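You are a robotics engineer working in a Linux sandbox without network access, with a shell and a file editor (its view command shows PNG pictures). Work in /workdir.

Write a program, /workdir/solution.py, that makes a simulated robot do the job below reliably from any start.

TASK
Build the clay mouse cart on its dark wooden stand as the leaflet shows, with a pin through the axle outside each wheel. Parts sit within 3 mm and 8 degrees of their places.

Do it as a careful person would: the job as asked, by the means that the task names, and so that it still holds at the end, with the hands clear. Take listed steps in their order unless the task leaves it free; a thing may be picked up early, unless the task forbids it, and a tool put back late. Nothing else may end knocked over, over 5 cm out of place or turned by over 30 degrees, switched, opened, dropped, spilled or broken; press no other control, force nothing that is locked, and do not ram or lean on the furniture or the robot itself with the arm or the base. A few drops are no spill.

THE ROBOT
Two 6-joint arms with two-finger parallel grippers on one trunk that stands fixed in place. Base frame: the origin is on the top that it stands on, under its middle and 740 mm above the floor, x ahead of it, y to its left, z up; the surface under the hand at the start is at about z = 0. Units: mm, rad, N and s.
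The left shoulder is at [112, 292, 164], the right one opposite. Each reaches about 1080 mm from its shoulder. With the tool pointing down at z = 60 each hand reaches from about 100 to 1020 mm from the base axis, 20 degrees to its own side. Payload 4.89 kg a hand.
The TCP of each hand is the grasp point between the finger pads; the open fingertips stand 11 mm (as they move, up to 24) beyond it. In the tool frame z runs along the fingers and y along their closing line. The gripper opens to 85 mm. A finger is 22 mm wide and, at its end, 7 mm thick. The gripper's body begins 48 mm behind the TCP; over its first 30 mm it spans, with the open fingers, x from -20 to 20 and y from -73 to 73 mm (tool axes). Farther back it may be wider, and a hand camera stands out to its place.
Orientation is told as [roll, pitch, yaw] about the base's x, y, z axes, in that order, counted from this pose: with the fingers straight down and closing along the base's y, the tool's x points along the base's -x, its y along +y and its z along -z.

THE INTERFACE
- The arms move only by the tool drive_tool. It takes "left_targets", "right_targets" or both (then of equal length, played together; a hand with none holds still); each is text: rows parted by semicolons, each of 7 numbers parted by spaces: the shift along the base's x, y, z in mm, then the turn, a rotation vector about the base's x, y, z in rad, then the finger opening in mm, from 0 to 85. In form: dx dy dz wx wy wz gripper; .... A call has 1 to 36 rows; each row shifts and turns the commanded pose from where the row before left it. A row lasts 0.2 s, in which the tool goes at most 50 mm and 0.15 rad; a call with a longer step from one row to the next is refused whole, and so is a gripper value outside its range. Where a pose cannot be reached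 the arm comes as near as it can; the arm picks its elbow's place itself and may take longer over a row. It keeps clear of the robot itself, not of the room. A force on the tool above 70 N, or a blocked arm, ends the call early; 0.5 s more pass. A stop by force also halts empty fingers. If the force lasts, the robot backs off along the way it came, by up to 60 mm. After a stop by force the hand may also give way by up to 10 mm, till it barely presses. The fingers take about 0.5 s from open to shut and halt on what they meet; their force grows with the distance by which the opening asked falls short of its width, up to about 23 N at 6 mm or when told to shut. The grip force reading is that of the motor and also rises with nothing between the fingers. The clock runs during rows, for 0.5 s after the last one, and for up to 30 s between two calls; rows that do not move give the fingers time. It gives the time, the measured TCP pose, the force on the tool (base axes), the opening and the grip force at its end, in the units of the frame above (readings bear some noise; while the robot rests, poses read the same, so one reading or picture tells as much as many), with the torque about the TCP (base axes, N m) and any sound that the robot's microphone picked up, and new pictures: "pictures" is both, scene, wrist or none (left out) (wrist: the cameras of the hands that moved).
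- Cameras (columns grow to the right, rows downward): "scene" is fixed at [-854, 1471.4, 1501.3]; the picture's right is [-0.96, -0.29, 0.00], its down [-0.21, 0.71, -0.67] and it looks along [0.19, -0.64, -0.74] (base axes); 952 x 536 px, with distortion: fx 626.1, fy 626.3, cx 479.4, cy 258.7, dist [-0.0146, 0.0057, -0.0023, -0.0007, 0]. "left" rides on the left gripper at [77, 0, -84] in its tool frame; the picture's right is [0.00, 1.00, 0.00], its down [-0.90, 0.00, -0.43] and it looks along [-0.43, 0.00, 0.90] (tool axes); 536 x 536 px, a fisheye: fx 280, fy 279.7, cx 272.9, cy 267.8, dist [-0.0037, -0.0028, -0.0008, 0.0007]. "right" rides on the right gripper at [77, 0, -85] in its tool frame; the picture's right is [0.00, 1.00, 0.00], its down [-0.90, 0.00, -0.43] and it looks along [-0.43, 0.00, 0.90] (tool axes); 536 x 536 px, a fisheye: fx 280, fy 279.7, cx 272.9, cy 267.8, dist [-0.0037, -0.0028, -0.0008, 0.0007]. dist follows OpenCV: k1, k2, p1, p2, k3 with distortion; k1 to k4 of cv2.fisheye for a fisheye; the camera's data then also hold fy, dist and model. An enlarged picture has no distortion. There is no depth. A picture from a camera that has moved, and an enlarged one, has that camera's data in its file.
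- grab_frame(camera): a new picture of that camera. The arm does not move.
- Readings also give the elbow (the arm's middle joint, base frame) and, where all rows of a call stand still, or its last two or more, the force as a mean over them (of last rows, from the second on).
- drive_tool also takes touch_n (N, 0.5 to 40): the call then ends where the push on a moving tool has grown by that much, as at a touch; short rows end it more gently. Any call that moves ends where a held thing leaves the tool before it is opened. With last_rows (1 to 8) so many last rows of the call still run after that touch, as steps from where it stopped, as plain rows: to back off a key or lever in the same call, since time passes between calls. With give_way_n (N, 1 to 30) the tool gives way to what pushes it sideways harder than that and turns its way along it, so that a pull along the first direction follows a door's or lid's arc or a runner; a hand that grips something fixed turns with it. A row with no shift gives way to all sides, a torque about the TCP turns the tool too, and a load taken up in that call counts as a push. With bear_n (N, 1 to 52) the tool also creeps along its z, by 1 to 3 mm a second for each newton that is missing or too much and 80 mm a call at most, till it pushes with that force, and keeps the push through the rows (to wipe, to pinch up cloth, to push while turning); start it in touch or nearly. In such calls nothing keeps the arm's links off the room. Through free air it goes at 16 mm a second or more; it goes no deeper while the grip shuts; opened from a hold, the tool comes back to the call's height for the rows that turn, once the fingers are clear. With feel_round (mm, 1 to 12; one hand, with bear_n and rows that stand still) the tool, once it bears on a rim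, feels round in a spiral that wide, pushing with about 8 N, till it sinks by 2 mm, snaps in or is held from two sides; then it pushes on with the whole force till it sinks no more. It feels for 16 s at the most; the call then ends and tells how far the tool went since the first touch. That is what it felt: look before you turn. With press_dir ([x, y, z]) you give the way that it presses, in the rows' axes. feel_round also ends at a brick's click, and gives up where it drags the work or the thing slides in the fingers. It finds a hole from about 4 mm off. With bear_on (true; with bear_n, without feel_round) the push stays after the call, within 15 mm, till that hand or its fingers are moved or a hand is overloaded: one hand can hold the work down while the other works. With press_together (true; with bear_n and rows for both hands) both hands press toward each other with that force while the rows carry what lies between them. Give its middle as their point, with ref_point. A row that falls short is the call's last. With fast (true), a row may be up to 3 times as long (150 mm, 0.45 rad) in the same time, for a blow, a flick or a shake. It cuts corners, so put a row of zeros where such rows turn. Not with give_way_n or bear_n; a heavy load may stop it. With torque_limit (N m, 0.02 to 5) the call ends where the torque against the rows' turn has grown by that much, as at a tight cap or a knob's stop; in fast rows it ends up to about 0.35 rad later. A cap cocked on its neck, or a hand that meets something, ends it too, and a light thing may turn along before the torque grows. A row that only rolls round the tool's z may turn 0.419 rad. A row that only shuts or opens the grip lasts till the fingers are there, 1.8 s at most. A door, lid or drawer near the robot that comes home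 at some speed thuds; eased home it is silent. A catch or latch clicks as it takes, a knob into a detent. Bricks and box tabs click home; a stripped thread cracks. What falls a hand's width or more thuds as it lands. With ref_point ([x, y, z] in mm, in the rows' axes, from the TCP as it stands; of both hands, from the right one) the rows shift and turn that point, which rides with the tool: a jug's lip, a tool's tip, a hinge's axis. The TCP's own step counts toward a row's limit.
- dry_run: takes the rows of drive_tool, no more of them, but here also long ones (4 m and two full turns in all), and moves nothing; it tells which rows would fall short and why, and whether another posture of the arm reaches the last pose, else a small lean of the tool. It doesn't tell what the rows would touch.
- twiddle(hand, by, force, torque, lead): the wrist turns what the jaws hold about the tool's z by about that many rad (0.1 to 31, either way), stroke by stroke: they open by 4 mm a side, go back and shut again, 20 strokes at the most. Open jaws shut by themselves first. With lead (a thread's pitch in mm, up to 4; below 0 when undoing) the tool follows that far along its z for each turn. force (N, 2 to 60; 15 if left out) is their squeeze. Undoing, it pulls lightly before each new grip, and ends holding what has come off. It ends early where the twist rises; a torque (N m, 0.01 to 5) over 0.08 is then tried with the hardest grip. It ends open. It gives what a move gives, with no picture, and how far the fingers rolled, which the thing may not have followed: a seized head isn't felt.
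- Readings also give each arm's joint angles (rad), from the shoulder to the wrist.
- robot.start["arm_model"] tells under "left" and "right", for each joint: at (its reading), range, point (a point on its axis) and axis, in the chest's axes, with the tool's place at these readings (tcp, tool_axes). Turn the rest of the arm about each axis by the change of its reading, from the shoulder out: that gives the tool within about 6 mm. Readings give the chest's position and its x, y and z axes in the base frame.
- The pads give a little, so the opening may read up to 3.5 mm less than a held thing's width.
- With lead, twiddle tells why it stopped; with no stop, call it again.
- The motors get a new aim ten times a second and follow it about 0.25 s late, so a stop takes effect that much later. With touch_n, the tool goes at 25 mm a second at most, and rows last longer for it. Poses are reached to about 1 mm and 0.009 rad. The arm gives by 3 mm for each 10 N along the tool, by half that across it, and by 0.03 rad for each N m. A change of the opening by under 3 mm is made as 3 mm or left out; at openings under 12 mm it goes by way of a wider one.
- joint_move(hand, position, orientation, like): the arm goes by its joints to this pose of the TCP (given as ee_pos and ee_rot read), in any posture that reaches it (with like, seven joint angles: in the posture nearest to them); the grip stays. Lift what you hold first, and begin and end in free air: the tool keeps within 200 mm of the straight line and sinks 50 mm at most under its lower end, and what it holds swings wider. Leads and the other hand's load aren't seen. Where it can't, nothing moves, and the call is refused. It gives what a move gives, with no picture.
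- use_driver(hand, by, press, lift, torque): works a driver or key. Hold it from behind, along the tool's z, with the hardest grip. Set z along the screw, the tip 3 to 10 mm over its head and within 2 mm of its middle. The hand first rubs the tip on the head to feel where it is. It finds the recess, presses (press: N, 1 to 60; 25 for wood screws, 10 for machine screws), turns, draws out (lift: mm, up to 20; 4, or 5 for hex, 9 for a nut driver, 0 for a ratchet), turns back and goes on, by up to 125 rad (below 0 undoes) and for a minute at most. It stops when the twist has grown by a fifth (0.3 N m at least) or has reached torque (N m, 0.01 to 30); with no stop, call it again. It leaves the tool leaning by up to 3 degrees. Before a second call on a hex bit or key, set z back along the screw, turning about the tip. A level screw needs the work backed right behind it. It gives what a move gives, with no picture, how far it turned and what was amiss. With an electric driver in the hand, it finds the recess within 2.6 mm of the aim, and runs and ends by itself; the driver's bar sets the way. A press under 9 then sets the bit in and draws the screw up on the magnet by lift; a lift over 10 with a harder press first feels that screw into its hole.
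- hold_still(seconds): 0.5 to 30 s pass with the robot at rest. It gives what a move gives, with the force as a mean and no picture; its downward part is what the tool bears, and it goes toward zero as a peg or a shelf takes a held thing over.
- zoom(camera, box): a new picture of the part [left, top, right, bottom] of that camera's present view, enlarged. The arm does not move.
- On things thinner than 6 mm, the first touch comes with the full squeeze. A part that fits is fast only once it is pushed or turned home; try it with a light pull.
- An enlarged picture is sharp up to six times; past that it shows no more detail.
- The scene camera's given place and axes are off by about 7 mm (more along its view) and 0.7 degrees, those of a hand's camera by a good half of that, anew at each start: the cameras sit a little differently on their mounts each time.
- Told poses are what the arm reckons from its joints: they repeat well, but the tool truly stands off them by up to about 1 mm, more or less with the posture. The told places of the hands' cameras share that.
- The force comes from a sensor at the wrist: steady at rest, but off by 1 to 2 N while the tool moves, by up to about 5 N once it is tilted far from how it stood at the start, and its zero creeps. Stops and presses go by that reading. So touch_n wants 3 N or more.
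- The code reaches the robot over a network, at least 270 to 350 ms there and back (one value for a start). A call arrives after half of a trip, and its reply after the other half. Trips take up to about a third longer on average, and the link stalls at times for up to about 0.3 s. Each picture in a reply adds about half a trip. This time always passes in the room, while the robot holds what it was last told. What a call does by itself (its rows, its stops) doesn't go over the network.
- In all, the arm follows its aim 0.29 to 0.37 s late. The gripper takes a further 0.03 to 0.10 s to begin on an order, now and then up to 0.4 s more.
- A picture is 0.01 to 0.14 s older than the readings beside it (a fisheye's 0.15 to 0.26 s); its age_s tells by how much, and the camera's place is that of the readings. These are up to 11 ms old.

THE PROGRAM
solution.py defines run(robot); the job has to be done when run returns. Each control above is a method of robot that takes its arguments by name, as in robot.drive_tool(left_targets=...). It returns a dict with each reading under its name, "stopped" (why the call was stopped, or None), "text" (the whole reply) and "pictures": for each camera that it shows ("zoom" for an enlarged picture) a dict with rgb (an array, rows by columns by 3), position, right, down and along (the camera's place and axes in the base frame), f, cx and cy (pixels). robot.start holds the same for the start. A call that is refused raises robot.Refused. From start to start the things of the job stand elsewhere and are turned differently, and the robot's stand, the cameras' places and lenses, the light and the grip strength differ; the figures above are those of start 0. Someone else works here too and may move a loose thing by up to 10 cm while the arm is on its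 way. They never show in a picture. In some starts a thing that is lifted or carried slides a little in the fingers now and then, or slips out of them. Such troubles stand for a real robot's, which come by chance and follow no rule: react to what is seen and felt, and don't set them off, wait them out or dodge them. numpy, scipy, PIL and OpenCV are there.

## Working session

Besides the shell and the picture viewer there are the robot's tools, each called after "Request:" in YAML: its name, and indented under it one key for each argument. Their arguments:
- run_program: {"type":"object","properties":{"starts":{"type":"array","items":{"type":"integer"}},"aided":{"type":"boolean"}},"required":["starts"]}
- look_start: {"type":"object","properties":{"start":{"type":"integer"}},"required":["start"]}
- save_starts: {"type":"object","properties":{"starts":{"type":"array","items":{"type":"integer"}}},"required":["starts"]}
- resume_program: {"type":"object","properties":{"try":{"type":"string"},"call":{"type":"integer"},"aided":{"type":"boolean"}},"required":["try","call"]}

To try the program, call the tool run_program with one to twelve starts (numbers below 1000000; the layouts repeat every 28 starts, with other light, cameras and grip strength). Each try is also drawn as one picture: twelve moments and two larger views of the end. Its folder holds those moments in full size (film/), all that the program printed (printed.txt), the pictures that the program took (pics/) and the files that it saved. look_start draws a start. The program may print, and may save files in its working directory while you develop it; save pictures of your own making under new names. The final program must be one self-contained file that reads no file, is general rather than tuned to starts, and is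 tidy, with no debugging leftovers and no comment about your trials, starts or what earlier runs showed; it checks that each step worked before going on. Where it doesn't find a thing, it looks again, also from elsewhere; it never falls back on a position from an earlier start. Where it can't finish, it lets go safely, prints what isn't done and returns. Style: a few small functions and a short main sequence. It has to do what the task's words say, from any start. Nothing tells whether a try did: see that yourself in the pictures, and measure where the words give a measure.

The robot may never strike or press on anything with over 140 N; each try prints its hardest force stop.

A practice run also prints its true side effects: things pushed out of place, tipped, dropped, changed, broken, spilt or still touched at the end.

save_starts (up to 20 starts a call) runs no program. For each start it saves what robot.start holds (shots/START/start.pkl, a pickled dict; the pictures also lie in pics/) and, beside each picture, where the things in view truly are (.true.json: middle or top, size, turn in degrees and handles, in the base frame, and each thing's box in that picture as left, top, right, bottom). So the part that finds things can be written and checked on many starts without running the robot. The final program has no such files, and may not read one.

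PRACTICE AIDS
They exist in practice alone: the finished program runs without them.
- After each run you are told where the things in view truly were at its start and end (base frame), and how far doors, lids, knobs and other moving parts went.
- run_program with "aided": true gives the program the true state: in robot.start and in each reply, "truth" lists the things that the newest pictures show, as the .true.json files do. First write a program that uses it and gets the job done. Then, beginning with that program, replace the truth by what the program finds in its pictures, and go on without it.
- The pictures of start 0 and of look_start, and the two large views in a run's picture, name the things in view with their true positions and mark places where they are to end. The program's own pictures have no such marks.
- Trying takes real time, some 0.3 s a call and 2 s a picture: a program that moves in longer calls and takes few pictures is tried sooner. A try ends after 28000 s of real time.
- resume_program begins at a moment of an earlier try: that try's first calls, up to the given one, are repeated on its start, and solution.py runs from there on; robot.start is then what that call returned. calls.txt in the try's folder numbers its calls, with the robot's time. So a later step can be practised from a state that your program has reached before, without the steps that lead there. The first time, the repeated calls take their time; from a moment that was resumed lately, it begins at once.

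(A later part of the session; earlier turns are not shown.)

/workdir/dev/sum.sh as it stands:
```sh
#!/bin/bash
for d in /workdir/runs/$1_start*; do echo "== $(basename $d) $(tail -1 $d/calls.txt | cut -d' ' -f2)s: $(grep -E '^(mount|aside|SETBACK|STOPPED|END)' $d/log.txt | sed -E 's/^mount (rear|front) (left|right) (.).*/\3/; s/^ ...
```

Request:
run_program:
  starts: [35,37,54,19,21,24,25,57,60,69,71,78]

```text
start 35: the program ran to its end; ended at 994 s after 469 calls; force stops 0; side effects: none; picture: runs/013_start35/film.png
truly, at the start (base frame, mm): wooden cart stand middle [321.0, 155.0, 35.0], turned -91.0 degrees; cart body middle [280.0, 526.0, 48.0], turned -89.0 degrees; green wheel middle [359.0, 315.0, 41.0], turned -180.0 degrees; yellow pin middle [448.0, 365.0, 42.0], turned -90.0 degrees; green wheel middle [359.0, 5.0, 41.0], turned -180.0 degrees; yellow pin middle [448.0, 10.0, 42.0], turned -90.0 degrees; green wheel middle [254.0, 315.0, 41.0], turned -180.0 degrees; yellow pin middle [448.0, 310.0, 42.0], turned -90.0 degrees; green wheel middle [254.0, 5.0, 41.0], turned -180.0 degrees; yellow pin middle [448.0, -45.0, 42.0], turned -90.0 degrees; red throne middle [189.0, -105.0, 37.0], turned 125.0 degrees; orange parasol middle [338.0, -250.0, 46.0], turned -8.0 degrees; cart body board middle [338.0, 425.0, 16.0], turned -90.0 degrees; leaflet middle [615.0, 148.0, 133.0], turned -86.0 degrees; cloth middle [326.0, 752.0, 26.0], its own corners [[323.0, 753.0, 1.0], [283.0, 845.0, 10.0], [275.0, 702.0, 16.0], [271.0, 649.0, 1.0]], 20% lying open; parasol board middle [338.0, -65.0, 17.0], turned -90.0 degrees
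truly, at the end (base frame, mm): wooden cart stand middle [321.0, 156.0, 35.0], turned -91.0 degrees; cart body middle [307.0, 156.0, 80.0], turned -91.0 degrees; green wheel middle [368.0, 204.0, 52.0], turned -1.0 degrees; yellow pin middle [277.0, 222.0, 69.0], turned 26.0 degrees; green wheel middle [365.0, 105.0, 52.0], turned -1.0 degrees; yellow pin middle [366.0, 89.0, 69.0], turned -33.0 degrees; green wheel middle [276.0, 207.0, 52.0], turned -1.0 degrees; yellow pin middle [369.0, 220.0, 69.0], turned -158.0 degrees; green wheel middle [273.0, 108.0, 52.0], turned -1.0 degrees; yellow pin middle [274.0, 91.0, 69.0], turned 134.0 degrees; red throne middle [328.0, 156.0, 100.0], turned -91.0 degrees; orange parasol middle [381.0, 154.0, 137.0], turned 156.0 degrees; cloth middle [326.0, 752.0, 26.0], its own corners [[323.0, 753.0, 1.0], [283.0, 845.0, 10.0], [275.0, 702.0, 16.0], [271.0, 649.0, 1.0]], 20% lying open; leaflet middle [515.0, -594.0, 513.0], turned -180.0 degrees; parasol board middle [338.0, -65.0, 17.0], turned -90.0 degrees; cart body board middle [338.0, 425.0, 16.0], turned -90.0 degrees

start 37: the program ran to its end; ended at 988 s after 469 calls; force stops 0; side effects: none; picture: runs/013_start37/film.png
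truly, at the start (base frame, mm): wooden cart stand middle [317.0, 159.0, 35.0], turned -81.0 degrees; cart body middle [297.0, 437.0, 48.0], turned -5.0 degrees; green wheel middle [359.0, 315.0, 41.0], turned 180.0 degrees; yellow pin middle [448.0, 365.0, 42.0], turned -90.0 degrees; green wheel middle [360.0, 4.0, 41.0], turned 180.0 degrees; yellow pin middle [448.0, 8.0, 42.0], turned -90.0 degrees; green wheel middle [254.0, 315.0, 41.0], turned 180.0 degrees; yellow pin middle [448.0, 310.0, 42.0], turned -90.0 degrees; green wheel middle [255.0, 4.0, 41.0], turned 180.0 degrees; yellow pin middle [448.0, -47.0, 42.0], turned -90.0 degrees; red throne middle [295.0, -125.0, 38.0], turned -110.0 degrees; orange parasol middle [454.0, -79.0, 28.0], turned -92.0 degrees; leaflet middle [599.0, 119.0, 133.0], turned -91.0 degrees; cart body board middle [338.0, 425.0, 16.0], turned -90.0 degrees; parasol board middle [338.0, -66.0, 17.0], turned -90.0 degrees; cloth middle [326.0, 752.0, 26.0], its own corners [[323.0, 753.0, 1.0], [283.0, 845.0, 10.0], [275.0, 702.0, 16.0], [271.0, 649.0, 1.0]], 20% lying open
truly, at the end (base frame, mm): wooden cart stand middle [321.0, 159.0, 35.0], turned -81.0 degrees; cart body middle [308.0, 157.0, 80.0], turned -80.0 degrees; green wheel middle [358.0, 216.0, 52.0], turned 10.0 degrees; yellow pin middle [264.0, 216.0, 69.0], turned -41.0 degrees; green wheel middle [375.0, 117.0, 52.0], turned -170.0 degrees; yellow pin middle [377.0, 103.0, 69.0], turned 68.0 degrees; green wheel middle [267.0, 200.0, 52.0], turned 10.0 degrees; yellow pin middle [357.0, 232.0, 69.0], turned -167.0 degrees; green wheel middle [284.0, 102.0, 52.0], turned 10.0 degrees; yellow pin middle [288.0, 87.0, 69.0], turned 38.0 degrees; red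 throne middle [329.0, 161.0, 100.0], turned -80.0 degrees; orange parasol middle [381.0, 166.0, 137.0], turned -123.0 degrees; cloth middle [326.0, 752.0, 26.0], its own corners [[323.0, 753.0, 1.0], [283.0, 845.0, 10.0], [275.0, 702.0, 16.0], [271.0, 649.0, 1.0]], 20% lying open; leaflet middle [515.0, -594.0, 513.0], turned -180.0 degrees; parasol board middle [338.0, -66.0, 17.0], turned -90.0 degrees; cart body board middle [338.0, 425.0, 16.0], turned -90.0 degrees

start 54: the program ran to its end; ended at 882 s after 436 calls; force stops 0; side effects: none; picture: runs/013_start54/film.png
truly, at the start (base frame, mm): wooden cart stand middle [333.0, 149.0, 35.0], turned -87.0 degrees; cart body middle [227.0, 462.0, 48.0], turned 25.0 degrees; green wheel middle [341.0, 313.0, 41.0], turned 177.0 degrees; yellow pin middle [433.0, 357.0, 42.0], turned -93.0 degrees; green wheel middle [362.0, 2.0, 41.0], turned 178.0 degrees; yellow pin middle [451.0, 4.0, 42.0], turned -92.0 degrees; green wheel middle [236.0, 319.0, 41.0], turned 177.0 degrees; yellow pin middle [429.0, 302.0, 42.0], turned -93.0 degrees; green wheel middle [257.0, 6.0, 41.0], turned 178.0 degrees; yellow pin middle [449.0, -51.0, 42.0], turned -92.0 degrees; red throne middle [275.0, -109.0, 38.0], turned -124.0 degrees; orange parasol middle [303.0, -52.0, 58.0], turned 30.0 degrees; cart body board middle [327.0, 424.0, 16.0], turned -93.0 degrees; leaflet middle [619.0, 206.0, 133.0], turned -93.0 degrees; parasol board middle [338.0, -67.0, 17.0], turned -92.0 degrees; cloth middle [326.0, 752.0, 26.0], its own corners [[323.0, 753.0, 1.0], [283.0, 845.0, 10.0], [275.0, 702.0, 16.0], [271.0, 649.0, 1.0]], 20% lying open
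truly, at the end (base frame, mm): wooden cart stand middle [332.0, 150.0, 35.0], turned -88.0 degrees; cart body middle [319.0, 149.0, 80.0], turned -87.0 degrees; green wheel middle [376.0, 200.0, 52.0], turned 3.0 degrees; yellow pin middle [376.0, 218.0, 69.0], turned -141.0 degrees; green wheel middle [380.0, 102.0, 52.0], turned 3.0 degrees; yellow pin middle [380.0, 87.0, 69.0], turned 62.0 degrees; green wheel middle [284.0, 198.0, 52.0], turned 3.0 degrees; yellow pin middle [290.0, 82.0, 69.0], turned -148.0 degrees; green wheel middle [288.0, 98.0, 52.0], turned 3.0 degrees; yellow pin middle [375.0, 54.0, 5.0], turned 97.0 degrees; red throne middle [275.0, -109.0, 38.0], turned -124.0 degrees; orange parasol middle [303.0, -52.0, 58.0], turned 30.0 degrees; cloth middle [326.0, 752.0, 26.0], its own corners [[323.0, 753.0, 1.0], [283.0, 845.0, 10.0], [275.0, 702.0, 16.0], [271.0, 649.0, 1.0]], 20% lying open; leaflet middle [515.0, -594.0, 513.0], turned -180.0 degrees; parasol board middle [338.0, -67.0, 17.0], turned -92.0 degrees; cart body board middle [327.0, 424.0, 16.0], turned -93.0 degrees
Not done: front right pin, throne, parasol. Last setback: there is no way to take the pin.

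start 19: the program ran to its end; ended at 911 s after 431 calls; force stops 0; side effects: none; picture: runs/013_start19/film.png
truly, at the start (base frame, mm): wooden cart stand middle [283.0, 152.0, 35.0], turned -92.0 degrees; cart body middle [403.0, 505.0, 48.0], turned -3.0 degrees; green wheel middle [357.0, 308.0, 41.0], turned -178.0 degrees; yellow pin middle [443.0, 362.0, 42.0], turned -88.0 degrees; green wheel middle [359.0, 5.0, 41.0], turned -180.0 degrees; yellow pin middle [448.0, 10.0, 42.0], turned -90.0 degrees; green wheel middle [252.0, 304.0, 41.0], turned -178.0 degrees; yellow pin middle [445.0, 307.0, 42.0], turned -88.0 degrees; green wheel middle [254.0, 5.0, 41.0], turned -180.0 degrees; yellow pin middle [448.0, -45.0, 42.0], turned -90.0 degrees; red throne middle [239.0, -78.0, 38.0], turned 61.0 degrees; orange parasol middle [400.0, -349.0, 46.0], turned 162.0 degrees; parasol board middle [338.0, -65.0, 17.0], turned -90.0 degrees; leaflet middle [631.0, 181.0, 133.0], turned -89.0 degrees; cloth middle [326.0, 752.0, 26.0], its own corners [[323.0, 753.0, 1.0], [283.0, 845.0, 10.0], [275.0, 702.0, 16.0], [271.0, 649.0, 1.0]], 20% lying open; cart body board middle [331.0, 417.0, 16.0], turned -88.0 degrees
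truly, at the end (base frame, mm): wooden cart stand middle [283.0, 152.0, 35.0], turned -92.0 degrees; cart body middle [269.0, 153.0, 80.0], turned -93.0 degrees; green wheel middle [331.0, 200.0, 52.0], turned -3.0 degrees; yellow pin middle [239.0, 220.0, 69.0], turned 54.0 degrees; green wheel middle [326.0, 101.0, 52.0], turned -3.0 degrees; yellow pin middle [327.0, 84.0, 69.0], turned -56.0 degrees; green wheel middle [239.0, 204.0, 52.0], turned -2.0 degrees; yellow pin middle [331.0, 216.0, 69.0], turned 38.0 degrees; green wheel middle [234.0, 105.0, 52.0], turned 177.0 degrees; yellow pin middle [233.0, 89.0, 69.0], turned 8.0 degrees; red throne middle [291.0, 152.0, 100.0], turned -93.0 degrees; orange parasol middle [342.0, 151.0, 137.0], turned -160.0 degrees; cloth middle [326.0, 752.0, 26.0], its own corners [[323.0, 753.0, 1.0], [283.0, 845.0, 10.0], [275.0, 702.0, 16.0], [271.0, 649.0, 1.0]], 20% lying open; leaflet middle [515.0, -594.0, 513.0], turned -180.0 degrees; parasol board middle [338.0, -65.0, 17.0], turned -90.0 degrees; cart body board middle [331.0, 417.0, 16.0], turned -88.0 degrees

start 21: the program ran to its end; ended at 1093 s after 530 calls; force stops 0; side effects: none; picture: runs/013_start21/film.png
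truly, at the start (base frame, mm): wooden cart stand middle [386.0, 119.0, 35.0], turned -94.0 degrees; cart body middle [349.0, 449.0, 48.0], turned 175.0 degrees; green wheel middle [409.0, 265.0, 41.0], turned -180.0 degrees; yellow pin middle [498.0, 315.0, 42.0], turned -90.0 degrees; green wheel middle [409.0, -45.0, 41.0], turned -180.0 degrees; yellow pin middle [498.0, -40.0, 42.0], turned -90.0 degrees; green wheel middle [304.0, 265.0, 41.0], turned -180.0 degrees; yellow pin middle [498.0, 260.0, 42.0], turned -90.0 degrees; green wheel middle [304.0, -45.0, 41.0], turned -180.0 degrees; yellow pin middle [498.0, -95.0, 42.0], turned -90.0 degrees; red throne middle [343.0, -115.0, 38.0], turned 77.0 degrees; orange parasol middle [384.0, -318.0, 46.0], turned -110.0 degrees; leaflet middle [668.0, 106.0, 133.0], turned -92.0 degrees; cart body board middle [388.0, 375.0, 16.0], turned -90.0 degrees; cloth middle [376.0, 702.0, 26.0], its own corners [[373.0, 703.0, 1.0], [333.0, 795.0, 10.0], [325.0, 652.0, 16.0], [321.0, 599.0, 1.0]], 20% lying open; parasol board middle [388.0, -115.0, 17.0], turned -90.0 degrees
truly, at the end (base frame, mm): wooden cart stand middle [386.0, 118.0, 35.0], turned -94.0 degrees; cart body middle [373.0, 119.0, 80.0], turned -94.0 degrees; green wheel middle [436.0, 164.0, 52.0], turned -4.0 degrees; yellow pin middle [344.0, 187.0, 69.0], turned 68.0 degrees; green wheel middle [428.0, 65.0, 52.0], turned -4.0 degrees; yellow pin middle [428.0, 49.0, 69.0], turned -6.0 degrees; green wheel middle [344.0, 171.0, 52.0], turned -4.0 degrees; yellow pin middle [436.0, 180.0, 69.0], turned -52.0 degrees; green wheel middle [337.0, 72.0, 52.0], turned 176.0 degrees; yellow pin middle [337.0, 56.0, 69.0], turned 2.0 degrees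; red throne middle [394.0, 118.0, 100.0], turned -94.0 degrees; orange parasol middle [446.0, 114.0, 137.0], turned -33.0 degrees; cloth middle [376.0, 702.0, 26.0], its own corners [[373.0, 703.0, 1.0], [333.0, 795.0, 10.0], [325.0, 652.0, 16.0], [321.0, 599.0, 1.0]], 20% lying open; parasol board middle [388.0, -115.0, 17.0], turned -90.0 degrees; cart body board middle [388.0, 375.0, 16.0], turned -90.0 degrees; leaflet middle [565.0, -644.0, 513.0], turned -180.0 degrees

start 24: the program ran to its end; ended at 910 s after 437 calls; force stops 0; side effects: none; picture: runs/013_start24/film.png
truly, at the start (base frame, mm): wooden cart stand middle [312.0, 168.0, 35.0], turned -84.0 degrees; cart body middle [303.0, 467.0, 48.0], turned 47.0 degrees; green wheel middle [359.0, 315.0, 41.0], turned -180.0 degrees; yellow pin middle [448.0, 365.0, 42.0], turned -90.0 degrees; green wheel middle [359.0, 5.0, 41.0], turned -180.0 degrees; yellow pin middle [448.0, 10.0, 42.0], turned -90.0 degrees; green wheel middle [254.0, 315.0, 41.0], turned -180.0 degrees; yellow pin middle [448.0, 310.0, 42.0], turned -90.0 degrees; green wheel middle [254.0, 5.0, 41.0], turned -180.0 degrees; yellow pin middle [448.0, -45.0, 42.0], turned -90.0 degrees; red throne middle [198.0, -139.0, 38.0], turned -82.0 degrees; orange parasol middle [288.0, -153.0, 58.0], turned 158.0 degrees; parasol board middle [338.0, -65.0, 17.0], turned -90.0 degrees; leaflet middle [615.0, 137.0, 133.0], turned -92.0 degrees; cart body board middle [338.0, 425.0, 16.0], turned -90.0 degrees; cloth middle [326.0, 752.0, 26.0], its own corners [[323.0, 753.0, 1.0], [283.0, 845.0, 10.0], [275.0, 702.0, 16.0], [271.0, 649.0, 1.0]], 20% lying open
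truly, at the end (base frame, mm): wooden cart stand middle [311.0, 168.0, 35.0], turned -84.0 degrees; cart body middle [298.0, 166.0, 80.0], turned -84.0 degrees; green wheel middle [352.0, 221.0, 52.0], turned 6.0 degrees; yellow pin middle [258.0, 227.0, 69.0], turned -44.0 degrees; green wheel middle [363.0, 124.0, 52.0], turned -174.0 degrees; yellow pin middle [366.0, 107.0, 69.0], turned 4.0 degrees; green wheel middle [261.0, 210.0, 52.0], turned -173.0 degrees; yellow pin middle [351.0, 238.0, 69.0], turned -44.0 degrees; green wheel middle [271.0, 113.0, 52.0], turned 6.0 degrees; yellow pin middle [272.0, 97.0, 69.0], turned -9.0 degrees; red throne middle [319.0, 169.0, 100.0], turned -84.0 degrees; orange parasol middle [373.0, 177.0, 137.0], turned -146.0 degrees; cloth middle [326.0, 752.0, 26.0], its own corners [[323.0, 753.0, 1.0], [283.0, 845.0, 10.0], [275.0, 702.0, 16.0], [271.0, 649.0, 1.0]], 20% lying open; leaflet middle [515.0, -594.0, 513.0], turned -180.0 degrees; parasol board middle [338.0, -65.0, 17.0], turned -90.0 degrees; cart body board middle [338.0, 425.0, 16.0], turned -90.0 degrees

start 25: the program ran to its end; ended at 864 s after 442 calls; force stops 0; side effects: none; picture: runs/013_start25/film.png
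truly, at the start (base frame, mm): wooden cart stand middle [337.0, 153.0, 35.0], turned -89.0 degrees; cart body middle [283.0, 484.0, 48.0], turned -119.0 degrees; green wheel middle [360.0, 299.0, 41.0], turned 179.0 degrees; yellow pin middle [450.0, 347.0, 42.0], turned -91.0 degrees; green wheel middle [353.0, 6.0, 41.0], turned 179.0 degrees; yellow pin middle [441.0, 10.0, 42.0], turned -91.0 degrees; green wheel middle [255.0, 301.0, 41.0], turned 179.0 degrees; yellow pin middle [449.0, 292.0, 42.0], turned -91.0 degrees; green wheel middle [248.0, 7.0, 41.0], turned 179.0 degrees; yellow pin middle [441.0, -45.0, 42.0], turned -91.0 degrees; red throne middle [275.0, -102.0, 38.0], turned -123.0 degrees; orange parasol middle [546.0, -276.0, 46.0], turned -69.0 degrees; cart body board middle [342.0, 409.0, 16.0], turned -91.0 degrees; leaflet middle [630.0, 183.0, 133.0], turned -90.0 degrees; cloth middle [326.0, 752.0, 26.0], its own corners [[322.0, 753.0, 1.0], [282.0, 845.0, 10.0], [275.0, 703.0, 16.0], [270.0, 649.0, 1.0]], 20% lying open; parasol board middle [330.0, -64.0, 17.0], turned -91.0 degrees
truly, at the end (base frame, mm): wooden cart stand middle [338.0, 153.0, 35.0], turned -89.0 degrees; cart body middle [324.0, 153.0, 80.0], turned -88.0 degrees; green wheel middle [382.0, 204.0, 52.0], turned 2.0 degrees; yellow pin middle [291.0, 217.0, 69.0], turned 108.0 degrees; green wheel middle [385.0, 104.0, 52.0], turned -178.0 degrees; yellow pin middle [387.0, 89.0, 69.0], turned 27.0 degrees; green wheel middle [290.0, 201.0, 52.0], turned 2.0 degrees; yellow pin middle [382.0, 219.0, 69.0], turned -160.0 degrees; green wheel middle [293.0, 103.0, 52.0], turned 2.0 degrees; yellow pin middle [292.0, 86.0, 69.0], turned 15.0 degrees; red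 throne middle [346.0, 153.0, 100.0], turned -88.0 degrees; orange parasol middle [399.0, 158.0, 137.0], turned 123.0 degrees; cloth middle [326.0, 752.0, 26.0], its own corners [[322.0, 753.0, 1.0], [282.0, 845.0, 10.0], [275.0, 703.0, 16.0], [270.0, 649.0, 1.0]], 20% lying open; leaflet middle [515.0, -594.0, 513.0], turned -180.0 degrees; parasol board middle [330.0, -64.0, 17.0], turned -91.0 degrees; cart body board middle [342.0, 409.0, 16.0], turned -91.0 degrees

start 57: the program ran to its end; ended at 726 s after 291 calls; force stops 0; side effects: none; picture: runs/013_start57/film.png
truly, at the start (base frame, mm): wooden cart stand middle [311.0, 149.0, 35.0], turned -88.0 degrees; cart body middle [276.0, 496.0, 48.0], turned -148.0 degrees; green wheel middle [349.0, 312.0, 41.0], turned -177.0 degrees; yellow pin middle [435.0, 366.0, 42.0], turned -87.0 degrees; green wheel middle [359.0, 8.0, 42.0], turned -98.0 degrees; yellow pin middle [448.0, 10.0, 42.0], turned -90.0 degrees; green wheel middle [244.0, 307.0, 41.0], turned -177.0 degrees; yellow pin middle [438.0, 311.0, 42.0], turned -87.0 degrees; green wheel middle [254.0, 5.0, 41.0], turned -180.0 degrees; yellow pin middle [448.0, -45.0, 42.0], turned -90.0 degrees; red throne middle [202.0, -154.0, 38.0], turned -149.0 degrees; orange parasol middle [336.0, -56.0, 36.0], turned -19.0 degrees; leaflet middle [614.0, 200.0, 133.0], turned -95.0 degrees; parasol board middle [338.0, -65.0, 17.0], turned -90.0 degrees; cart body board middle [323.0, 421.0, 16.0], turned -87.0 degrees; cloth middle [326.0, 752.0, 26.0], its own corners [[323.0, 753.0, 1.0], [283.0, 845.0, 10.0], [275.0, 702.0, 16.0], [271.0, 649.0, 1.0]], 20% lying open
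truly, at the end (base frame, mm): wooden cart stand middle [311.0, 150.0, 35.0], turned -88.0 degrees; cart body middle [298.0, 149.0, 80.0], turned -88.0 degrees; green wheel middle [349.0, 312.0, 41.0], turned -177.0 degrees; yellow pin middle [435.0, 366.0, 42.0], turned -87.0 degrees; green wheel middle [429.0, 496.0, 19.0], turned -45.0 degrees; yellow pin middle [475.0, 65.0, 59.0], turned -67.0 degrees; green wheel middle [244.0, 307.0, 41.0], turned -177.0 degrees; yellow pin middle [438.0, 311.0, 42.0], turned -87.0 degrees; green wheel middle [705.0, -606.0, 29.0], turned -70.0 degrees; yellow pin middle [484.0, 11.0, 54.0], turned -79.0 degrees; red throne middle [222.0, -217.0, 25.0], turned 141.0 degrees; orange parasol middle [340.0, -241.0, 24.0], turned -118.0 degrees; cloth middle [326.0, 752.0, 26.0], its own corners [[323.0, 753.0, 1.0], [283.0, 845.0, 10.0], [275.0, 702.0, 16.0], [271.0, 649.0, 1.0]], 20% lying open; leaflet middle [515.0, -594.0, 513.0], turned -180.0 degrees; cart body board middle [323.0, 421.0, 16.0], turned -87.0 degrees; parasol board middle [378.0, -24.0, 27.0], turned -81.0 degrees
Not done: rear left wheel, front left wheel, rear right wheel, front right wheel, rear left pin, front left pin, rear right pin, front right pin, throne, parasol. Last setback: the left hand did not get through.

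start 60: the program ran to its end; ended at 982 s after 462 calls; force stops 0; side effects: none; picture: runs/013_start60/film.png
truly, at the start (base frame, mm): wooden cart stand middle [295.0, 160.0, 35.0], turned -90.0 degrees; cart body middle [441.0, 500.0, 48.0], turned -108.0 degrees; green wheel middle [349.0, 311.0, 41.0], turned 176.0 degrees; yellow pin middle [441.0, 354.0, 42.0], turned -94.0 degrees; green wheel middle [359.0, 5.0, 41.0], turned -180.0 degrees; yellow pin middle [448.0, 10.0, 42.0], turned -90.0 degrees; green wheel middle [244.0, 318.0, 41.0], turned 176.0 degrees; yellow pin middle [437.0, 300.0, 42.0], turned -94.0 degrees; green wheel middle [254.0, 5.0, 41.0], turned -180.0 degrees; yellow pin middle [448.0, -45.0, 42.0], turned -90.0 degrees; red throne middle [217.0, -93.0, 38.0], turned 32.0 degrees; orange parasol middle [516.0, -98.0, 46.0], turned -26.0 degrees; leaflet middle [621.0, 150.0, 133.0], turned -94.0 degrees; parasol board middle [338.0, -65.0, 17.0], turned -90.0 degrees; cart body board middle [336.0, 422.0, 16.0], turned -94.0 degrees; cloth middle [326.0, 752.0, 26.0], its own corners [[323.0, 753.0, 1.0], [283.0, 845.0, 10.0], [275.0, 702.0, 16.0], [271.0, 649.0, 1.0]], 20% lying open
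truly, at the end (base frame, mm): wooden cart stand middle [295.0, 160.0, 35.0], turned -90.0 degrees; cart body middle [282.0, 160.0, 80.0], turned -91.0 degrees; green wheel middle [342.0, 209.0, 52.0], turned -1.0 degrees; yellow pin middle [250.0, 225.0, 69.0], turned -63.0 degrees; green wheel middle [341.0, 110.0, 52.0], turned 179.0 degrees; yellow pin middle [342.0, 93.0, 69.0], turned -42.0 degrees; green wheel middle [250.0, 209.0, 52.0], turned -1.0 degrees; yellow pin middle [341.0, 224.0, 69.0], turned 70.0 degrees; green wheel middle [249.0, 111.0, 52.0], turned 179.0 degrees; yellow pin middle [247.0, 94.0, 69.0], turned 87.0 degrees; red throne middle [303.0, 159.0, 100.0], turned -91.0 degrees; orange parasol middle [355.0, 158.0, 137.0], turned 84.0 degrees; cloth middle [326.0, 752.0, 26.0], its own corners [[323.0, 753.0, 1.0], [283.0, 845.0, 10.0], [275.0, 702.0, 16.0], [271.0, 649.0, 1.0]], 20% lying open; leaflet middle [515.0, -594.0, 513.0], turned -180.0 degrees; parasol board middle [338.0, -65.0, 17.0], turned -90.0 degrees; cart body board middle [336.0, 422.0, 16.0], turned -94.0 degrees

start 69: the program ran to its end; ended at 922 s after 456 calls; force stops 0; side effects: none; picture: runs/013_start69/film.png
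truly, at the start (base frame, mm): wooden cart stand middle [301.0, 167.0, 35.0], turned -93.0 degrees; cart body middle [310.0, 505.0, 48.0], turned 122.0 degrees; green wheel middle [360.0, 319.0, 41.0], turned -179.0 degrees; yellow pin middle [449.0, 370.0, 42.0], turned -89.0 degrees; green wheel middle [359.0, 5.0, 41.0], turned -180.0 degrees; yellow pin middle [448.0, 10.0, 42.0], turned -90.0 degrees; green wheel middle [255.0, 318.0, 41.0], turned -179.0 degrees; yellow pin middle [449.0, 315.0, 42.0], turned -89.0 degrees; green wheel middle [254.0, 5.0, 41.0], turned -180.0 degrees; yellow pin middle [448.0, -45.0, 42.0], turned -90.0 degrees; red throne middle [203.0, -96.0, 38.0], turned 165.0 degrees; orange parasol middle [505.0, -73.0, 45.0], turned 136.0 degrees; cloth middle [326.0, 752.0, 26.0], its own corners [[323.0, 753.0, 1.0], [283.0, 845.0, 10.0], [275.0, 702.0, 16.0], [271.0, 649.0, 1.0]], 20% lying open; parasol board middle [338.0, -65.0, 17.0], turned -90.0 degrees; leaflet middle [614.0, 137.0, 133.0], turned -95.0 degrees; cart body board middle [338.0, 429.0, 16.0], turned -89.0 degrees
truly, at the end (base frame, mm): wooden cart stand middle [301.0, 166.0, 35.0], turned -93.0 degrees; cart body middle [287.0, 167.0, 80.0], turned -92.0 degrees; green wheel middle [348.0, 213.0, 52.0], turned -2.0 degrees; yellow pin middle [258.0, 233.0, 69.0], turned -101.0 degrees; green wheel middle [345.0, 115.0, 52.0], turned 178.0 degrees; yellow pin middle [346.0, 99.0, 69.0], turned -49.0 degrees; green wheel middle [256.0, 216.0, 52.0], turned -1.0 degrees; yellow pin middle [347.0, 231.0, 69.0], turned 51.0 degrees; green wheel middle [253.0, 120.0, 52.0], turned 178.0 degrees; yellow pin middle [252.0, 102.0, 69.0], turned 31.0 degrees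; red throne middle [309.0, 166.0, 100.0], turned -92.0 degrees; orange parasol middle [359.0, 163.0, 137.0], turned 105.0 degrees; cloth middle [326.0, 752.0, 26.0], its own corners [[323.0, 753.0, 1.0], [283.0, 845.0, 10.0], [275.0, 702.0, 16.0], [271.0, 649.0, 1.0]], 20% lying open; leaflet middle [515.0, -594.0, 513.0], turned -180.0 degrees; cart body board middle [338.0, 429.0, 16.0], turned -89.0 degrees; parasol board middle [338.0, -65.0, 17.0], turned -90.0 degrees

start 71: the program ran to its end; ended at 964 s after 467 calls; force stops 0; side effects: none; picture: runs/013_start71/film.png
truly, at the start (base frame, mm): wooden cart stand middle [290.0, 152.0, 35.0], turned -84.0 degrees; cart body middle [391.0, 495.0, 48.0], turned 7.0 degrees; green wheel middle [312.0, 320.0, 41.0], turned -175.0 degrees; yellow pin middle [396.0, 378.0, 42.0], turned -85.0 degrees; green wheel middle [309.0, 5.0, 41.0], turned -180.0 degrees; yellow pin middle [398.0, 10.0, 42.0], turned -90.0 degrees; green wheel middle [208.0, 312.0, 41.0], turned -175.0 degrees; yellow pin middle [401.0, 323.0, 42.0], turned -85.0 degrees; green wheel middle [204.0, 5.0, 41.0], turned -180.0 degrees; yellow pin middle [398.0, -45.0, 42.0], turned -86.0 degrees; red throne middle [161.0, -93.0, 38.0], turned 18.0 degrees; orange parasol middle [427.0, -91.0, 29.0], turned -46.0 degrees; leaflet middle [556.0, 147.0, 133.0], turned -92.0 degrees; parasol board middle [288.0, -65.0, 17.0], turned -90.0 degrees; cloth middle [276.0, 752.0, 26.0], its own corners [[273.0, 753.0, 1.0], [233.0, 845.0, 10.0], [225.0, 702.0, 16.0], [221.0, 649.0, 1.0]], 20% lying open; cart body board middle [282.0, 428.0, 16.0], turned -85.0 degrees
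truly, at the end (base frame, mm): wooden cart stand middle [290.0, 152.0, 35.0], turned -84.0 degrees; cart body middle [277.0, 151.0, 80.0], turned -84.0 degrees; green wheel middle [331.0, 206.0, 52.0], turned 6.0 degrees; yellow pin middle [240.0, 213.0, 69.0], turned 111.0 degrees; green wheel middle [341.0, 108.0, 52.0], turned -174.0 degrees; yellow pin middle [342.0, 92.0, 69.0], turned -29.0 degrees; green wheel middle [240.0, 196.0, 52.0], turned -174.0 degrees; yellow pin middle [331.0, 222.0, 69.0], turned 81.0 degrees; green wheel middle [250.0, 98.0, 52.0], turned 7.0 degrees; yellow pin middle [250.0, 82.0, 69.0], turned 62.0 degrees; red throne middle [299.0, 153.0, 100.0], turned -84.0 degrees; orange parasol middle [349.0, 161.0, 137.0], turned 144.0 degrees; cloth middle [276.0, 752.0, 26.0], its own corners [[273.0, 753.0, 1.0], [233.0, 845.0, 10.0], [225.0, 702.0, 16.0], [221.0, 649.0, 1.0]], 20% lying open; leaflet middle [465.0, -594.0, 513.0], turned -180.0 degrees; parasol board middle [288.0, -65.0, 17.0], turned -90.0 degrees; cart body board middle [282.0, 428.0, 16.0], turned -85.0 degrees

start 78: the program ran to its end; ended at 917 s after 448 calls; force stops 0; side effects: none; picture: runs/013_start78/film.png
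truly, at the start (base frame, mm): wooden cart stand middle [370.0, 169.0, 35.0], turned -90.0 degrees; cart body middle [423.0, 494.0, 48.0], turned -65.0 degrees; green wheel middle [340.0, 313.0, 41.0], turned 179.0 degrees; yellow pin middle [429.0, 362.0, 42.0], turned -91.0 degrees; green wheel middle [359.0, 5.0, 41.0], turned 180.0 degrees; yellow pin middle [448.0, 10.0, 42.0], turned -90.0 degrees; green wheel middle [235.0, 314.0, 41.0], turned 179.0 degrees; yellow pin middle [429.0, 307.0, 42.0], turned -91.0 degrees; green wheel middle [254.0, 5.0, 41.0], turned -180.0 degrees; yellow pin middle [448.0, -45.0, 42.0], turned -90.0 degrees; red throne middle [472.0, -156.0, 38.0], turned 81.0 degrees; orange parasol middle [300.0, -37.0, 58.0], turned -15.0 degrees; leaflet middle [607.0, 119.0, 133.0], turned -94.0 degrees; parasol board middle [338.0, -65.0, 17.0], turned -90.0 degrees; cloth middle [326.0, 752.0, 26.0], its own corners [[323.0, 753.0, 1.0], [283.0, 845.0, 10.0], [275.0, 702.0, 16.0], [271.0, 649.0, 1.0]], 20% lying open; cart body board middle [320.0, 424.0, 16.0], turned -91.0 degrees
truly, at the end (base frame, mm): wooden cart stand middle [370.0, 169.0, 35.0], turned -90.0 degrees; cart body middle [357.0, 169.0, 80.0], turned -91.0 degrees; green wheel middle [417.0, 217.0, 52.0], turned -1.0 degrees; yellow pin middle [324.0, 235.0, 69.0], turned 87.0 degrees; green wheel middle [415.0, 117.0, 52.0], turned -1.0 degrees; yellow pin middle [415.0, 102.0, 69.0], turned -62.0 degrees; green wheel middle [325.0, 219.0, 52.0], turned -1.0 degrees; yellow pin middle [418.0, 233.0, 69.0], turned -42.0 degrees; green wheel middle [323.0, 120.0, 52.0], turned 179.0 degrees; yellow pin middle [321.0, 104.0, 69.0], turned 83.0 degrees; red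 throne middle [378.0, 168.0, 100.0], turned -91.0 degrees; orange parasol middle [430.0, 168.0, 137.0], turned 91.0 degrees; cloth middle [326.0, 752.0, 26.0], its own corners [[323.0, 753.0, 1.0], [283.0, 845.0, 10.0], [275.0, 702.0, 16.0], [271.0, 649.0, 1.0]], 20% lying open; leaflet middle [515.0, -594.0, 513.0], turned -180.0 degrees; parasol board middle [338.0, -65.0, 17.0], turned -90.0 degrees; cart body board middle [320.0, 424.0, 16.0], turned -91.0 degrees
```

```bash
cd /workdir; dev/sum.sh 013 420; cut -c1-175 runs/013_start57/log.txt | sed -n 1,200p | grep -v -E '^(seen|    rival)' | sed -n 1,70p
```

```text
== 013_start19 910.4s: body w w w w p p p p thro para END [] 
== 013_start21 1093.2s: body w w w w p p p p thro [there is no way for the left hand] ASIDET [there is no way for the left hand] [there is no way for the left hand] [there is no way for the left hand] [there is no way for the left hand] para END [] 
== 013_start24 910.2s: body w w w w p p p p thro para END [] 
== 013_start25 864.0s: body w w w w p p p p thro para END [] 
== 013_start35 994.2s: body w w w w p p p p thro ASIDET para END [] 
== 013_start37 987.8s: body w w w w p p p p thro ASIDET para END [] 
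== 013_start54 882.0s: body w w w w p p STOPPED stopped in row 13 (left hand): the held thing left the tool; the commanded pose is now the measured one 544.5 [the left hand did not get through] p p [there is no way to take the pin] [there is no way to take the pin] [there is no way to take the pin] [there is no way to take the pin] [there is no way to take the pin] [there is no way to take the pin] [there is no way to take the pin] [there 
== 013_start57 726.3s: body ASIDET w [the body has moved] ASIDEF body w [the wheel met something] STOPPED stopped in row 18 (left hand): the held thing left the tool; the commanded pose is now the measured one 478.2 [the left hand did not get through] w [the wheel met something] w [the wheel met something] w [the wheel met something] ASIDEF w [the wheel met something] ASIDET STOPPED stopped in row 7 (left hand): the held thing left the too
== 013_start60 981.6s: body w w w w p p p p thro ASIDET para END [] 
== 013_start69 921.8s: body w w w w p p p p thro para [the body has moved] para [the body has moved] para END [] 
== 013_start71 963.3s: body w w w w p p p p thro para END [] 
== 013_start78 916.4s: body w w w w p p p p thro para [the body has moved] para END [] 
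calibrate right 4 [ 311.7  148.8    1.4   -0.     0.  -177.7] [ 5.8  2.8 -3.1 -0.  -0.6 -0.2] 0.94
calibrate left 4 [ 311.8  150.     0.7   -0.     0.  -177.6] [ 1.7  3.2  1.4 -0.3  0.4 -0.2] 0.95
leaflet [[497.0, -8.0, 0.0], [650.0, -22.0, 265.0], [691.0, -25.0, 0.0], [536.0, 433.0, 0.0], [688.0, 420.0, 265.0], [730.0, 416.0, 0.0]]
  track stand [ 311.5  149.8    0.6   -0.3    0.2 -177.6] by [-0.29 -0.21 -0.1 ] 0.96
  track wheel [ 358.9    7.6   40.   168.6   79.9 -101.3] by [-0.09 -0.75  1.3 ] 0.92
  track wheel [ 255.1    4.9   39.7   89.8   89.1 -179.9] by [ 0.12 -0.52  1.32] 0.96
  track pin [448.3   9.8  12.6   0.4   0.5 179.4] by [ 0.14 -1.49  0.4 ] 0.92
  track pin [448.5 -44.8  13.2  -0.3   0.2 103.5] by [ 0.2  -0.96  2.27] 0.96
  track parasol [ 331.4 -114.2   13.4  -10.5   69.6   73.7] by [ 0.17 -0.41  0.32] 0.81
  track wheel [349.  313.3  38.8 -99.8  87.6  -7.5] by [ 0.19 -0.37 -1.18] 1.0
  track wheel [ 244.6  308.3   39.1  -86.8   83.  -174.1] by [ 0.64 -0.22 -0.53] 1.0
  track pin [437.  313.7  12.1   0.8  -0.8  77.5] by [-0.62  1.55 -0.78] 1.0
  track body [282.4 485.3  27.9  -0.2  -0.2 121.7] by [-0.18  0.27 -0.39] 0.93
  track pin [435.  368.2  13.3   0.3   0.5   0.3] by [0.38 0.22 0.94] 0.96
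plan body [282.4 485.3  27.9  -0.2  -0.2 121.7] 14 62 7.1
pick body left [280.8 487.8  42.5   0.2  30.2 -58.2] 56 76 107.3
  track body [282.3 486.1  28.   -0.2  -0.1 121.7] by [-0.07  0.79  0.16] 0.93
  track body [282.1 486.1  27.8  -0.1  -0.  121.7] by [-0.16  0.05 -0.22] 0.87
  width 56.1 [1.2 0.4 2.6]
  load [ 0.1 -0.   0.1 -0.  -0.1 -0.4] 0.9 56.1
  load [ 0.  -0.   0.2 -0.  -0.  -0.4] 0.9 56.1
mount body [307.9 149.3  74.    0.1  30.4   2.1] 76 4.5 128.3
  load [-0.   0.1  0.1 -0.1  0.  -0.4] 0.94 56.1
  load [-0.1  0.1  0.2 -0.1  0.1 -0.4] 0.94 56.1
  track stand [ 310.7  149.9    0.8   -0.3    0.1 -177.7] by [-0.78  0.08  0.12] 0.99
  miss [62.22  0.91] [-0.3 -0.3 -4.1] None
  load [-0.   0.   0.1 -0.1  0.  -0.4] 0.9 56.1
  load [-0.1  0.   0.2 -0.1  0.1 -0.4] 0.91 56.1
  track stand [ 310.7  149.7    0.7   -0.3    0.1 -177.7] by [-0.8  -0.13  0.09] 1.0
  miss [14.87  0.66] [ 0.  -0.4 -4.6] None
  load [-0.   0.1  0.2 -0.1  0.  -0.4] 0.91 56.1
  load [-0.1  0.1  0.3 -0.1  0.2 -0.4] 0.91 56.1
  track stand [ 310.7  149.7    0.7   -0.3    0.1 -177.6] by [-0.77 -0.1   0.1 ] 1.0
  miss [14.68  0.42] [-0.4 -0.5 -4.6] None
  load [-0.   0.1  0.1 -0.   0.  -0.4] 0.88 56.1
  load [-0.2  0.1  0.3 -0.   0.4 -0.4] 0.88 56.1
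  track stand [ 310.5  149.7    0.8   -0.3    0.1 -177.7] by [-0.97 -0.13  0.17] 1.0
  miss [6.74 0.09] [-0.4 -0.4 -4.4] None
  load [-0.1  0.1  0.2 -0.   0.2 -0.4] 0.89 56.1
  load [-0.2  0.1  0.4  0.   0.5 -0.4] 0.89 56.1
  track stand [ 310.3  149.5    0.9   -0.3    0.  -177.7] by [-1.12 -0.32  0.29] 1.0
  miss [0.24 0.63] [ 0.5 -0.1 -4.1] None
  track stand [ 311.4  150.     0.7   -0.1    0.1 -177.6] by [ 1.08  0.45 -0.23] 0.98
  track pin [448.4  11.   12.5   1.    0.7 174. ] by [ 0.18  1.24 -0.12] 0.95
  track body [ 310.7  149.6   59.9   -0.1    0.3 -178. ] by [ 1.03  0.37 -0.31] 0.91
  track wheel [ 358.9    8.5   40.2  155.7   80.4 -114.5] by [0.05 0.9  0.23] 0.95
  track pin [448.3  11.1  12.9  -0.3   0.7 173.6] by [-0.09  0.06  0.44] 0.94
  track pin [448.2 -43.6  12.9  -0.5  -0.2 103.2] by [-0.26  1.11 -0.33] 0.94
  track parasol [ 330.9 -113.9   13.   -17.6   69.    65.9] by [-0.53  0.31 -0.4 ] 0.87
plan rear left wheel [ 358.9    8.5   40.2  155.7   80.4 -114.5] 0 13 inf
  aside parasol 34 True
pick parasol right [337.7 -65.4  47.1  -7.9   0.2 -92.5] 8 28 27.6
  track parasol [ 331.3 -115.4   12.9  -17.4   69.    66.2] by [ 0.42 -1.48 -0.19] 0.78
  track parasol [ 331.2 -115.6   12.9  -17.5   68.8   66. ] by [-0.13 -0.23  0.07] 0.81
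  width 7.5 [0.1 0.  0. ]
  load [-0.1  0.3  0.1 -0.  -0.1 -0. ] 0.84 7.5
  load [-0.1  0.3  0.1 -0.1 -0.1 -0. ] 0.83 7.5
aside True 0 [ 282.5 -240.     2.6  -51.1   53.4  -57. ] [ 330.3 -235.7   38.    13.9    2.4  174.8] 215.8
  load [-0.1  0.4  0.1  0.1 -0.2 -0.1] 0.85 7.5
  load [-0.1  0.4  0.2  0.2 -0.1 -0.1] 0.85 7.5
  track parasol [ 281.5 -240.5    1.   -57.8   49.9  -64.7] by [-1.54 -0.46 -1.9 ] 0.79
  track wheel [ 359.     8.6   39.9  157.5   80.8 -112.7] by [ 0.03  0.1  -0.37] 0.96
  track pin [449.   10.8  13.   -0.    1.5 176.5] by [ 0.63 -0.3   0.07] 0.91
  track pin [448.5 -43.9  12.7  -0.7   0.1 105.9] by [ 0.29 -0.26 -0.19] 0.97
plan rear left wheel [ 359.     8.6   39.9  157.5   80.8 -112.7] 16 18 6.1
pick wheel left [381.9  13.7  74.1 -10.1  33.1  -5.6] 14 34 273.8
  track wheel [ 357.8    8.6   39.9  157.4   81.  -112.7] by [-1.12 -0.05 -0.  ] 1.0
  track wheel [ 358.     8.5   39.9  158.3   81.1 -111.8] by [ 0.16 -0.03 -0.01] 1.0
  width 14.1 [-0.4 -2.3  0.3]
  load [-0.8  0.  -0.1 -0.8 -0.3  0.3] 0.8 14.4
```

View /workdir/runs/013_start57/film.png

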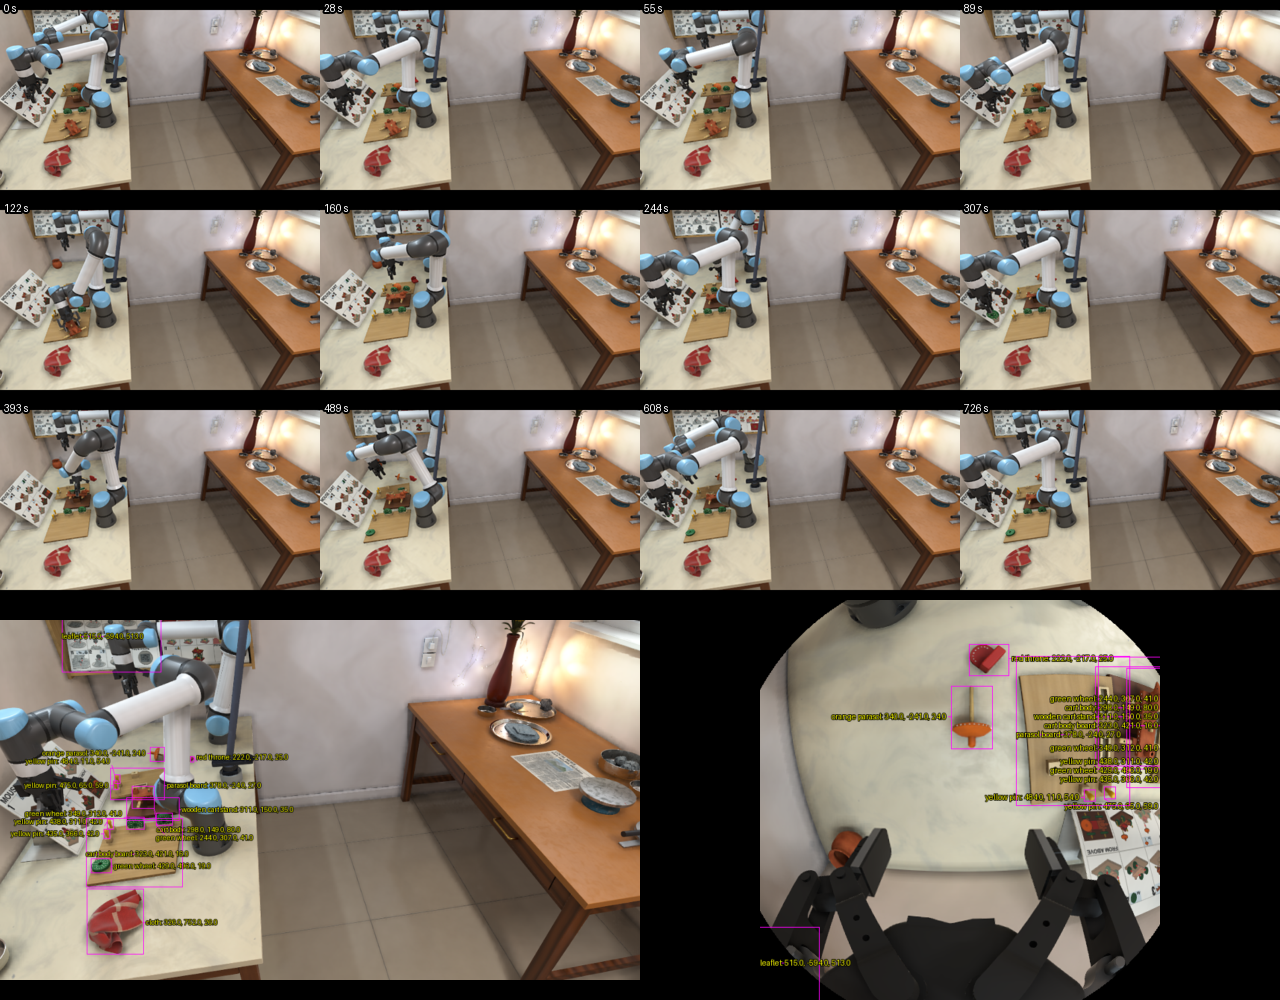

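```bash
cd /workdir; cut -c1-150 runs/013_start57/log.txt | grep -v -E '^(seen|    rival|  track (pin|parasol))' | sed -n 57,135p
```

```text
  load [-0.3 -0.1  0.2 -3.  -1.8 -0.3] 0.93 14.4
mount rear left wheel [358.9 102.9  93.3  -2.9   1.9   1.6] 20 4.7 292.9
  load [ 0.8  0.   0.2 -0.2  0.5  0.4] 1.0 14.4
  load [ 0.3 -0.   0.5 -0.3  1.3  0.5] 1.0 14.4
  track body [309.  147.7  59.6  -0.4   0.  179. ] by [-1.7  -1.97 -0.23] 0.6
  elsewhere 0.6 0.94
SETBACK the body has moved [1, ('None', 263.6), ('None', 300.9)]
  track stand [ 311.6  149.6    1.5   -0.1    0.1 -177.5] by [ 0.14 -0.4   0.81] 0.66
  track body [ 306.2  138.9   64.3  -17.1    7.  -175.9] by [-2.83 -8.8   4.69] 0.28
aside False 2 [ 358.     8.5   39.9  158.3   81.1 -111.8] [382.2  14.6  73.6 -13.2  34.6  -5.6] 306.9
  load [ 1.1 -0.   0.1  0.6  0.5 -0.3] 0.44 14.1
  load [ 0.1  0.2  7.6  2.1 -2.7  0.2] 0.86 14.1
  track wheel [ 358.5    6.1   55.3  160.7   79.4 -108.1] by [ 1.05 -0.84  2.45] 0.27
  track stand [ 311.2  150.6    0.7   -0.2   -0.1 -177.4] by [-0.34  1.08 -0.83] 0.76
  track wheel [256.6   5.8  41.9  10.4  83.7 109.1] by [1.55 0.9  2.17] 0.13
  track wheel [348.8 312.8  40.  -80.3  87.   13.1] by [-0.15 -0.45  1.28] 0.97
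  track body [ 304.8  136.9   65.9  -22.8    6.9 -176.5] by [-1.1  -1.27 -1.35] 0.91
  track wheel [371.1  21.1  41.7   9.5  29.  -61.2] by [ 0.06  0.7  -0.11] 0.94
plan body [ 304.8  136.9   65.9  -22.8    6.9 -176.5] 57 62 5.2
pick body left [295.5 130.1  79.5  22.8  -6.9   3.5] 56 76 375.2
  track body [ 305.4  137.1   65.7  -22.6    6.8 -176.5] by [ 0.55  0.2  -0.24] 0.96
  track body [ 305.2  136.9   65.5  -22.6    6.9 -176.6] by [-0.17 -0.11 -0.14] 0.93
  width 56.1 [1.2 0.6 2.2]
  load [ 0.2  0.   0.1  0.2 -0.   0.2] 0.9 56.1
  load [ 0.1 -0.   0.2  0.2  0.   0.2] 0.9 56.1
mount body [303.4 150.   76.    0.4   0.1   2.8] 76 4.1 398.4
  load [0.  0.1 0.2 0.2 0.1 0.2] 0.92 56.1
  load [-0.   0.1  0.2  0.2  0.1  0.2] 0.92 56.1
  track stand [ 311.2  150.7    0.2   -0.2    0.2 -177.5] by [ 0.01  0.02 -0.53] 0.82
  miss [62.14  0.4 ] [ 0.3 -0.2 -3.6] None
  load [0.1 0.1 0.2 0.2 0.1 0.2] 0.91 56.1
  load [0.  0.1 0.2 0.2 0.1 0.2] 0.91 56.1
  track stand [ 311.2  150.4    0.3   -0.2    0.1 -177.4] by [-0.01 -0.26 -0.37] 0.89
  miss [15.26  0.39] [-0.3 -0.1 -3.8] None
  load [0.  0.  0.2 0.2 0.  0.2] 0.91 56.1
  load [0.  0.  0.3 0.2 0.  0.2] 0.92 56.1
  track stand [ 311.2  150.5    0.4   -0.2    0.2 -177.5] by [ 0.02 -0.16 -0.28] 0.8
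  miss [6.41 0.46] [-0.2  0.2 -3.9] None
  load [0.  0.  0.2 0.2 0.  0.2] 0.91 56.1
  load [0.  0.  0.3 0.2 0.  0.2] 0.92 56.1
  track stand [ 311.   150.4    0.3   -0.2    0.1 -177.4] by [-0.17 -0.24 -0.36] 0.88
  miss [0.4  0.57] [ 0.1  0.1 -3.1] None
  track stand [ 311.1  150.3    1.    -0.4    0.3 -177.5] by [ 0.03 -0.07  0.68] 0.75
  track body [ 311.3  150.7   59.9   -0.1    0.2 -177.7] by [-0.11  0.23  0.23] 0.9
  track wheel [370.9  20.3  41.6   7.9  29.1 -64.6] by [-0.19 -0.77 -0.16] 1.0
  track wheel [ 302.7   -7.6   36.4  -10.4   18.8 -111.9] by [-0.36 -0.88 -0.11] 0.97
plan rear left wheel [370.9  20.3  41.6   7.9  29.1 -64.6] 8 18 9.8
pick wheel left [369.7  30.1  64.8  -0.6 -14.9 -81.4] 58 78 438.3
  track wheel [371.3  20.2  41.3   7.6  28.4 -64.7] by [ 0.43 -0.16 -0.3 ] 0.94
  track wheel [371.4  19.8  41.    7.4  28.3 -64.9] by [ 0.07 -0.34 -0.27] 0.89
  width 57.3 [-0.3 -0.6 -0.5]
  load [ 0.1  0.1  0.2  0.  -0.2 -0.2] 0.86 57.3
  load [-0.3  0.1  0.9 -0.  -0.4 -0.2] 0.88 57.3
mount rear left wheel [354.5  87.2  71.2  21.2  43.7 -72.9] 78 5.8 459.6
  load [ 0.2  0.1  0.2  0.  -0.2 -0.1] 0.88 57.3
  load [-0.3  0.1  0.9 -0.  -0.4 -0.2] 0.89 57.3
  track body [ 312.3  151.4   60.    -0.1    0.2 -177.7] by [0.95 0.79 0.02] 0.96
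  miss [48.44 39.62] [2.5 1.9 3.5] None
SETBACK the wheel met something [3, ('None', 333.9), ('None', 473.6)]
STOPPED stopped in row 18 (left hand): the held thing left the tool; the commanded pose is now the measured one 478.2
SETBACK the left hand did not get through [4, ('None', 333.9), ('stopped in row 18 (left hand): the held thing left the tool;', 478.2)]
  track wheel [ 302.8   -7.5   36.8  -11.2   18.8 -112.5] by [0.07 0.09 0.4 ] 0.98
plan rear left wheel [ 302.8   -7.5   36.8  -11.2   18.8 -112.5] 8 18 10.2
pick wheel left [305.9   5.6  58.1  -5.9 -23.8 -92.3] 58 78 491.7
  track wheel [ 302.6   -7.9   36.2  -10.9   18.1 -112.4] by [-0.16 -0.46 -0.62] 0.92
  track wheel [ 302.8   -8.4   36.1  -10.8   17.8 -112.5] by [ 0.16 -0.48 -0.06] 0.87
  width 57.3 [-1.  -2.1 -0.9]
  load [ 0.3  0.   0.1  0.1  0.  -0.2] 0.85 57.3
  load [-0.3  0.2  1.1 -0.1 -0.3 -0.2] 0.84 57.3
mount rear left wheel [ 371.    89.4   69.3  -39.2   37.9 -114.5] 78 5.9 513.5
  load [ 0.4  0.   0.1  0.1 -0.  -0.1] 0.85 57.3
  load [-0.4  0.2  1.3 -0.1 -0.4 -0.2] 0.87 57.3
  track body [ 310.8  151.7   60.1   -0.     0.1 -177.7] by [-1.51  0.22  0.1 ] 0.96
  miss [47.98 39.96] [2.1 1.9 2.8] None
SETBACK the wheel met something [5, ('None', 333.9), ('None', 527.6)]
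  track stand [ 311.5  149.7    1.6   -0.1    0.  -177.5] by [ 0.46 -0.68  0.56] 0.74
  track body [ 311.9  150.    60.9   -0.     0.  -177.7] by [ 1.15 -1.7   0.81] 0.92
mount rear left wheel [355.1  87.3  72.1  20.9  43.3 -73.2] 78 8.7 532.9
  load [-0.  -0.   0.1  0.1  2.1 -0. ] 0.78 57.3
```

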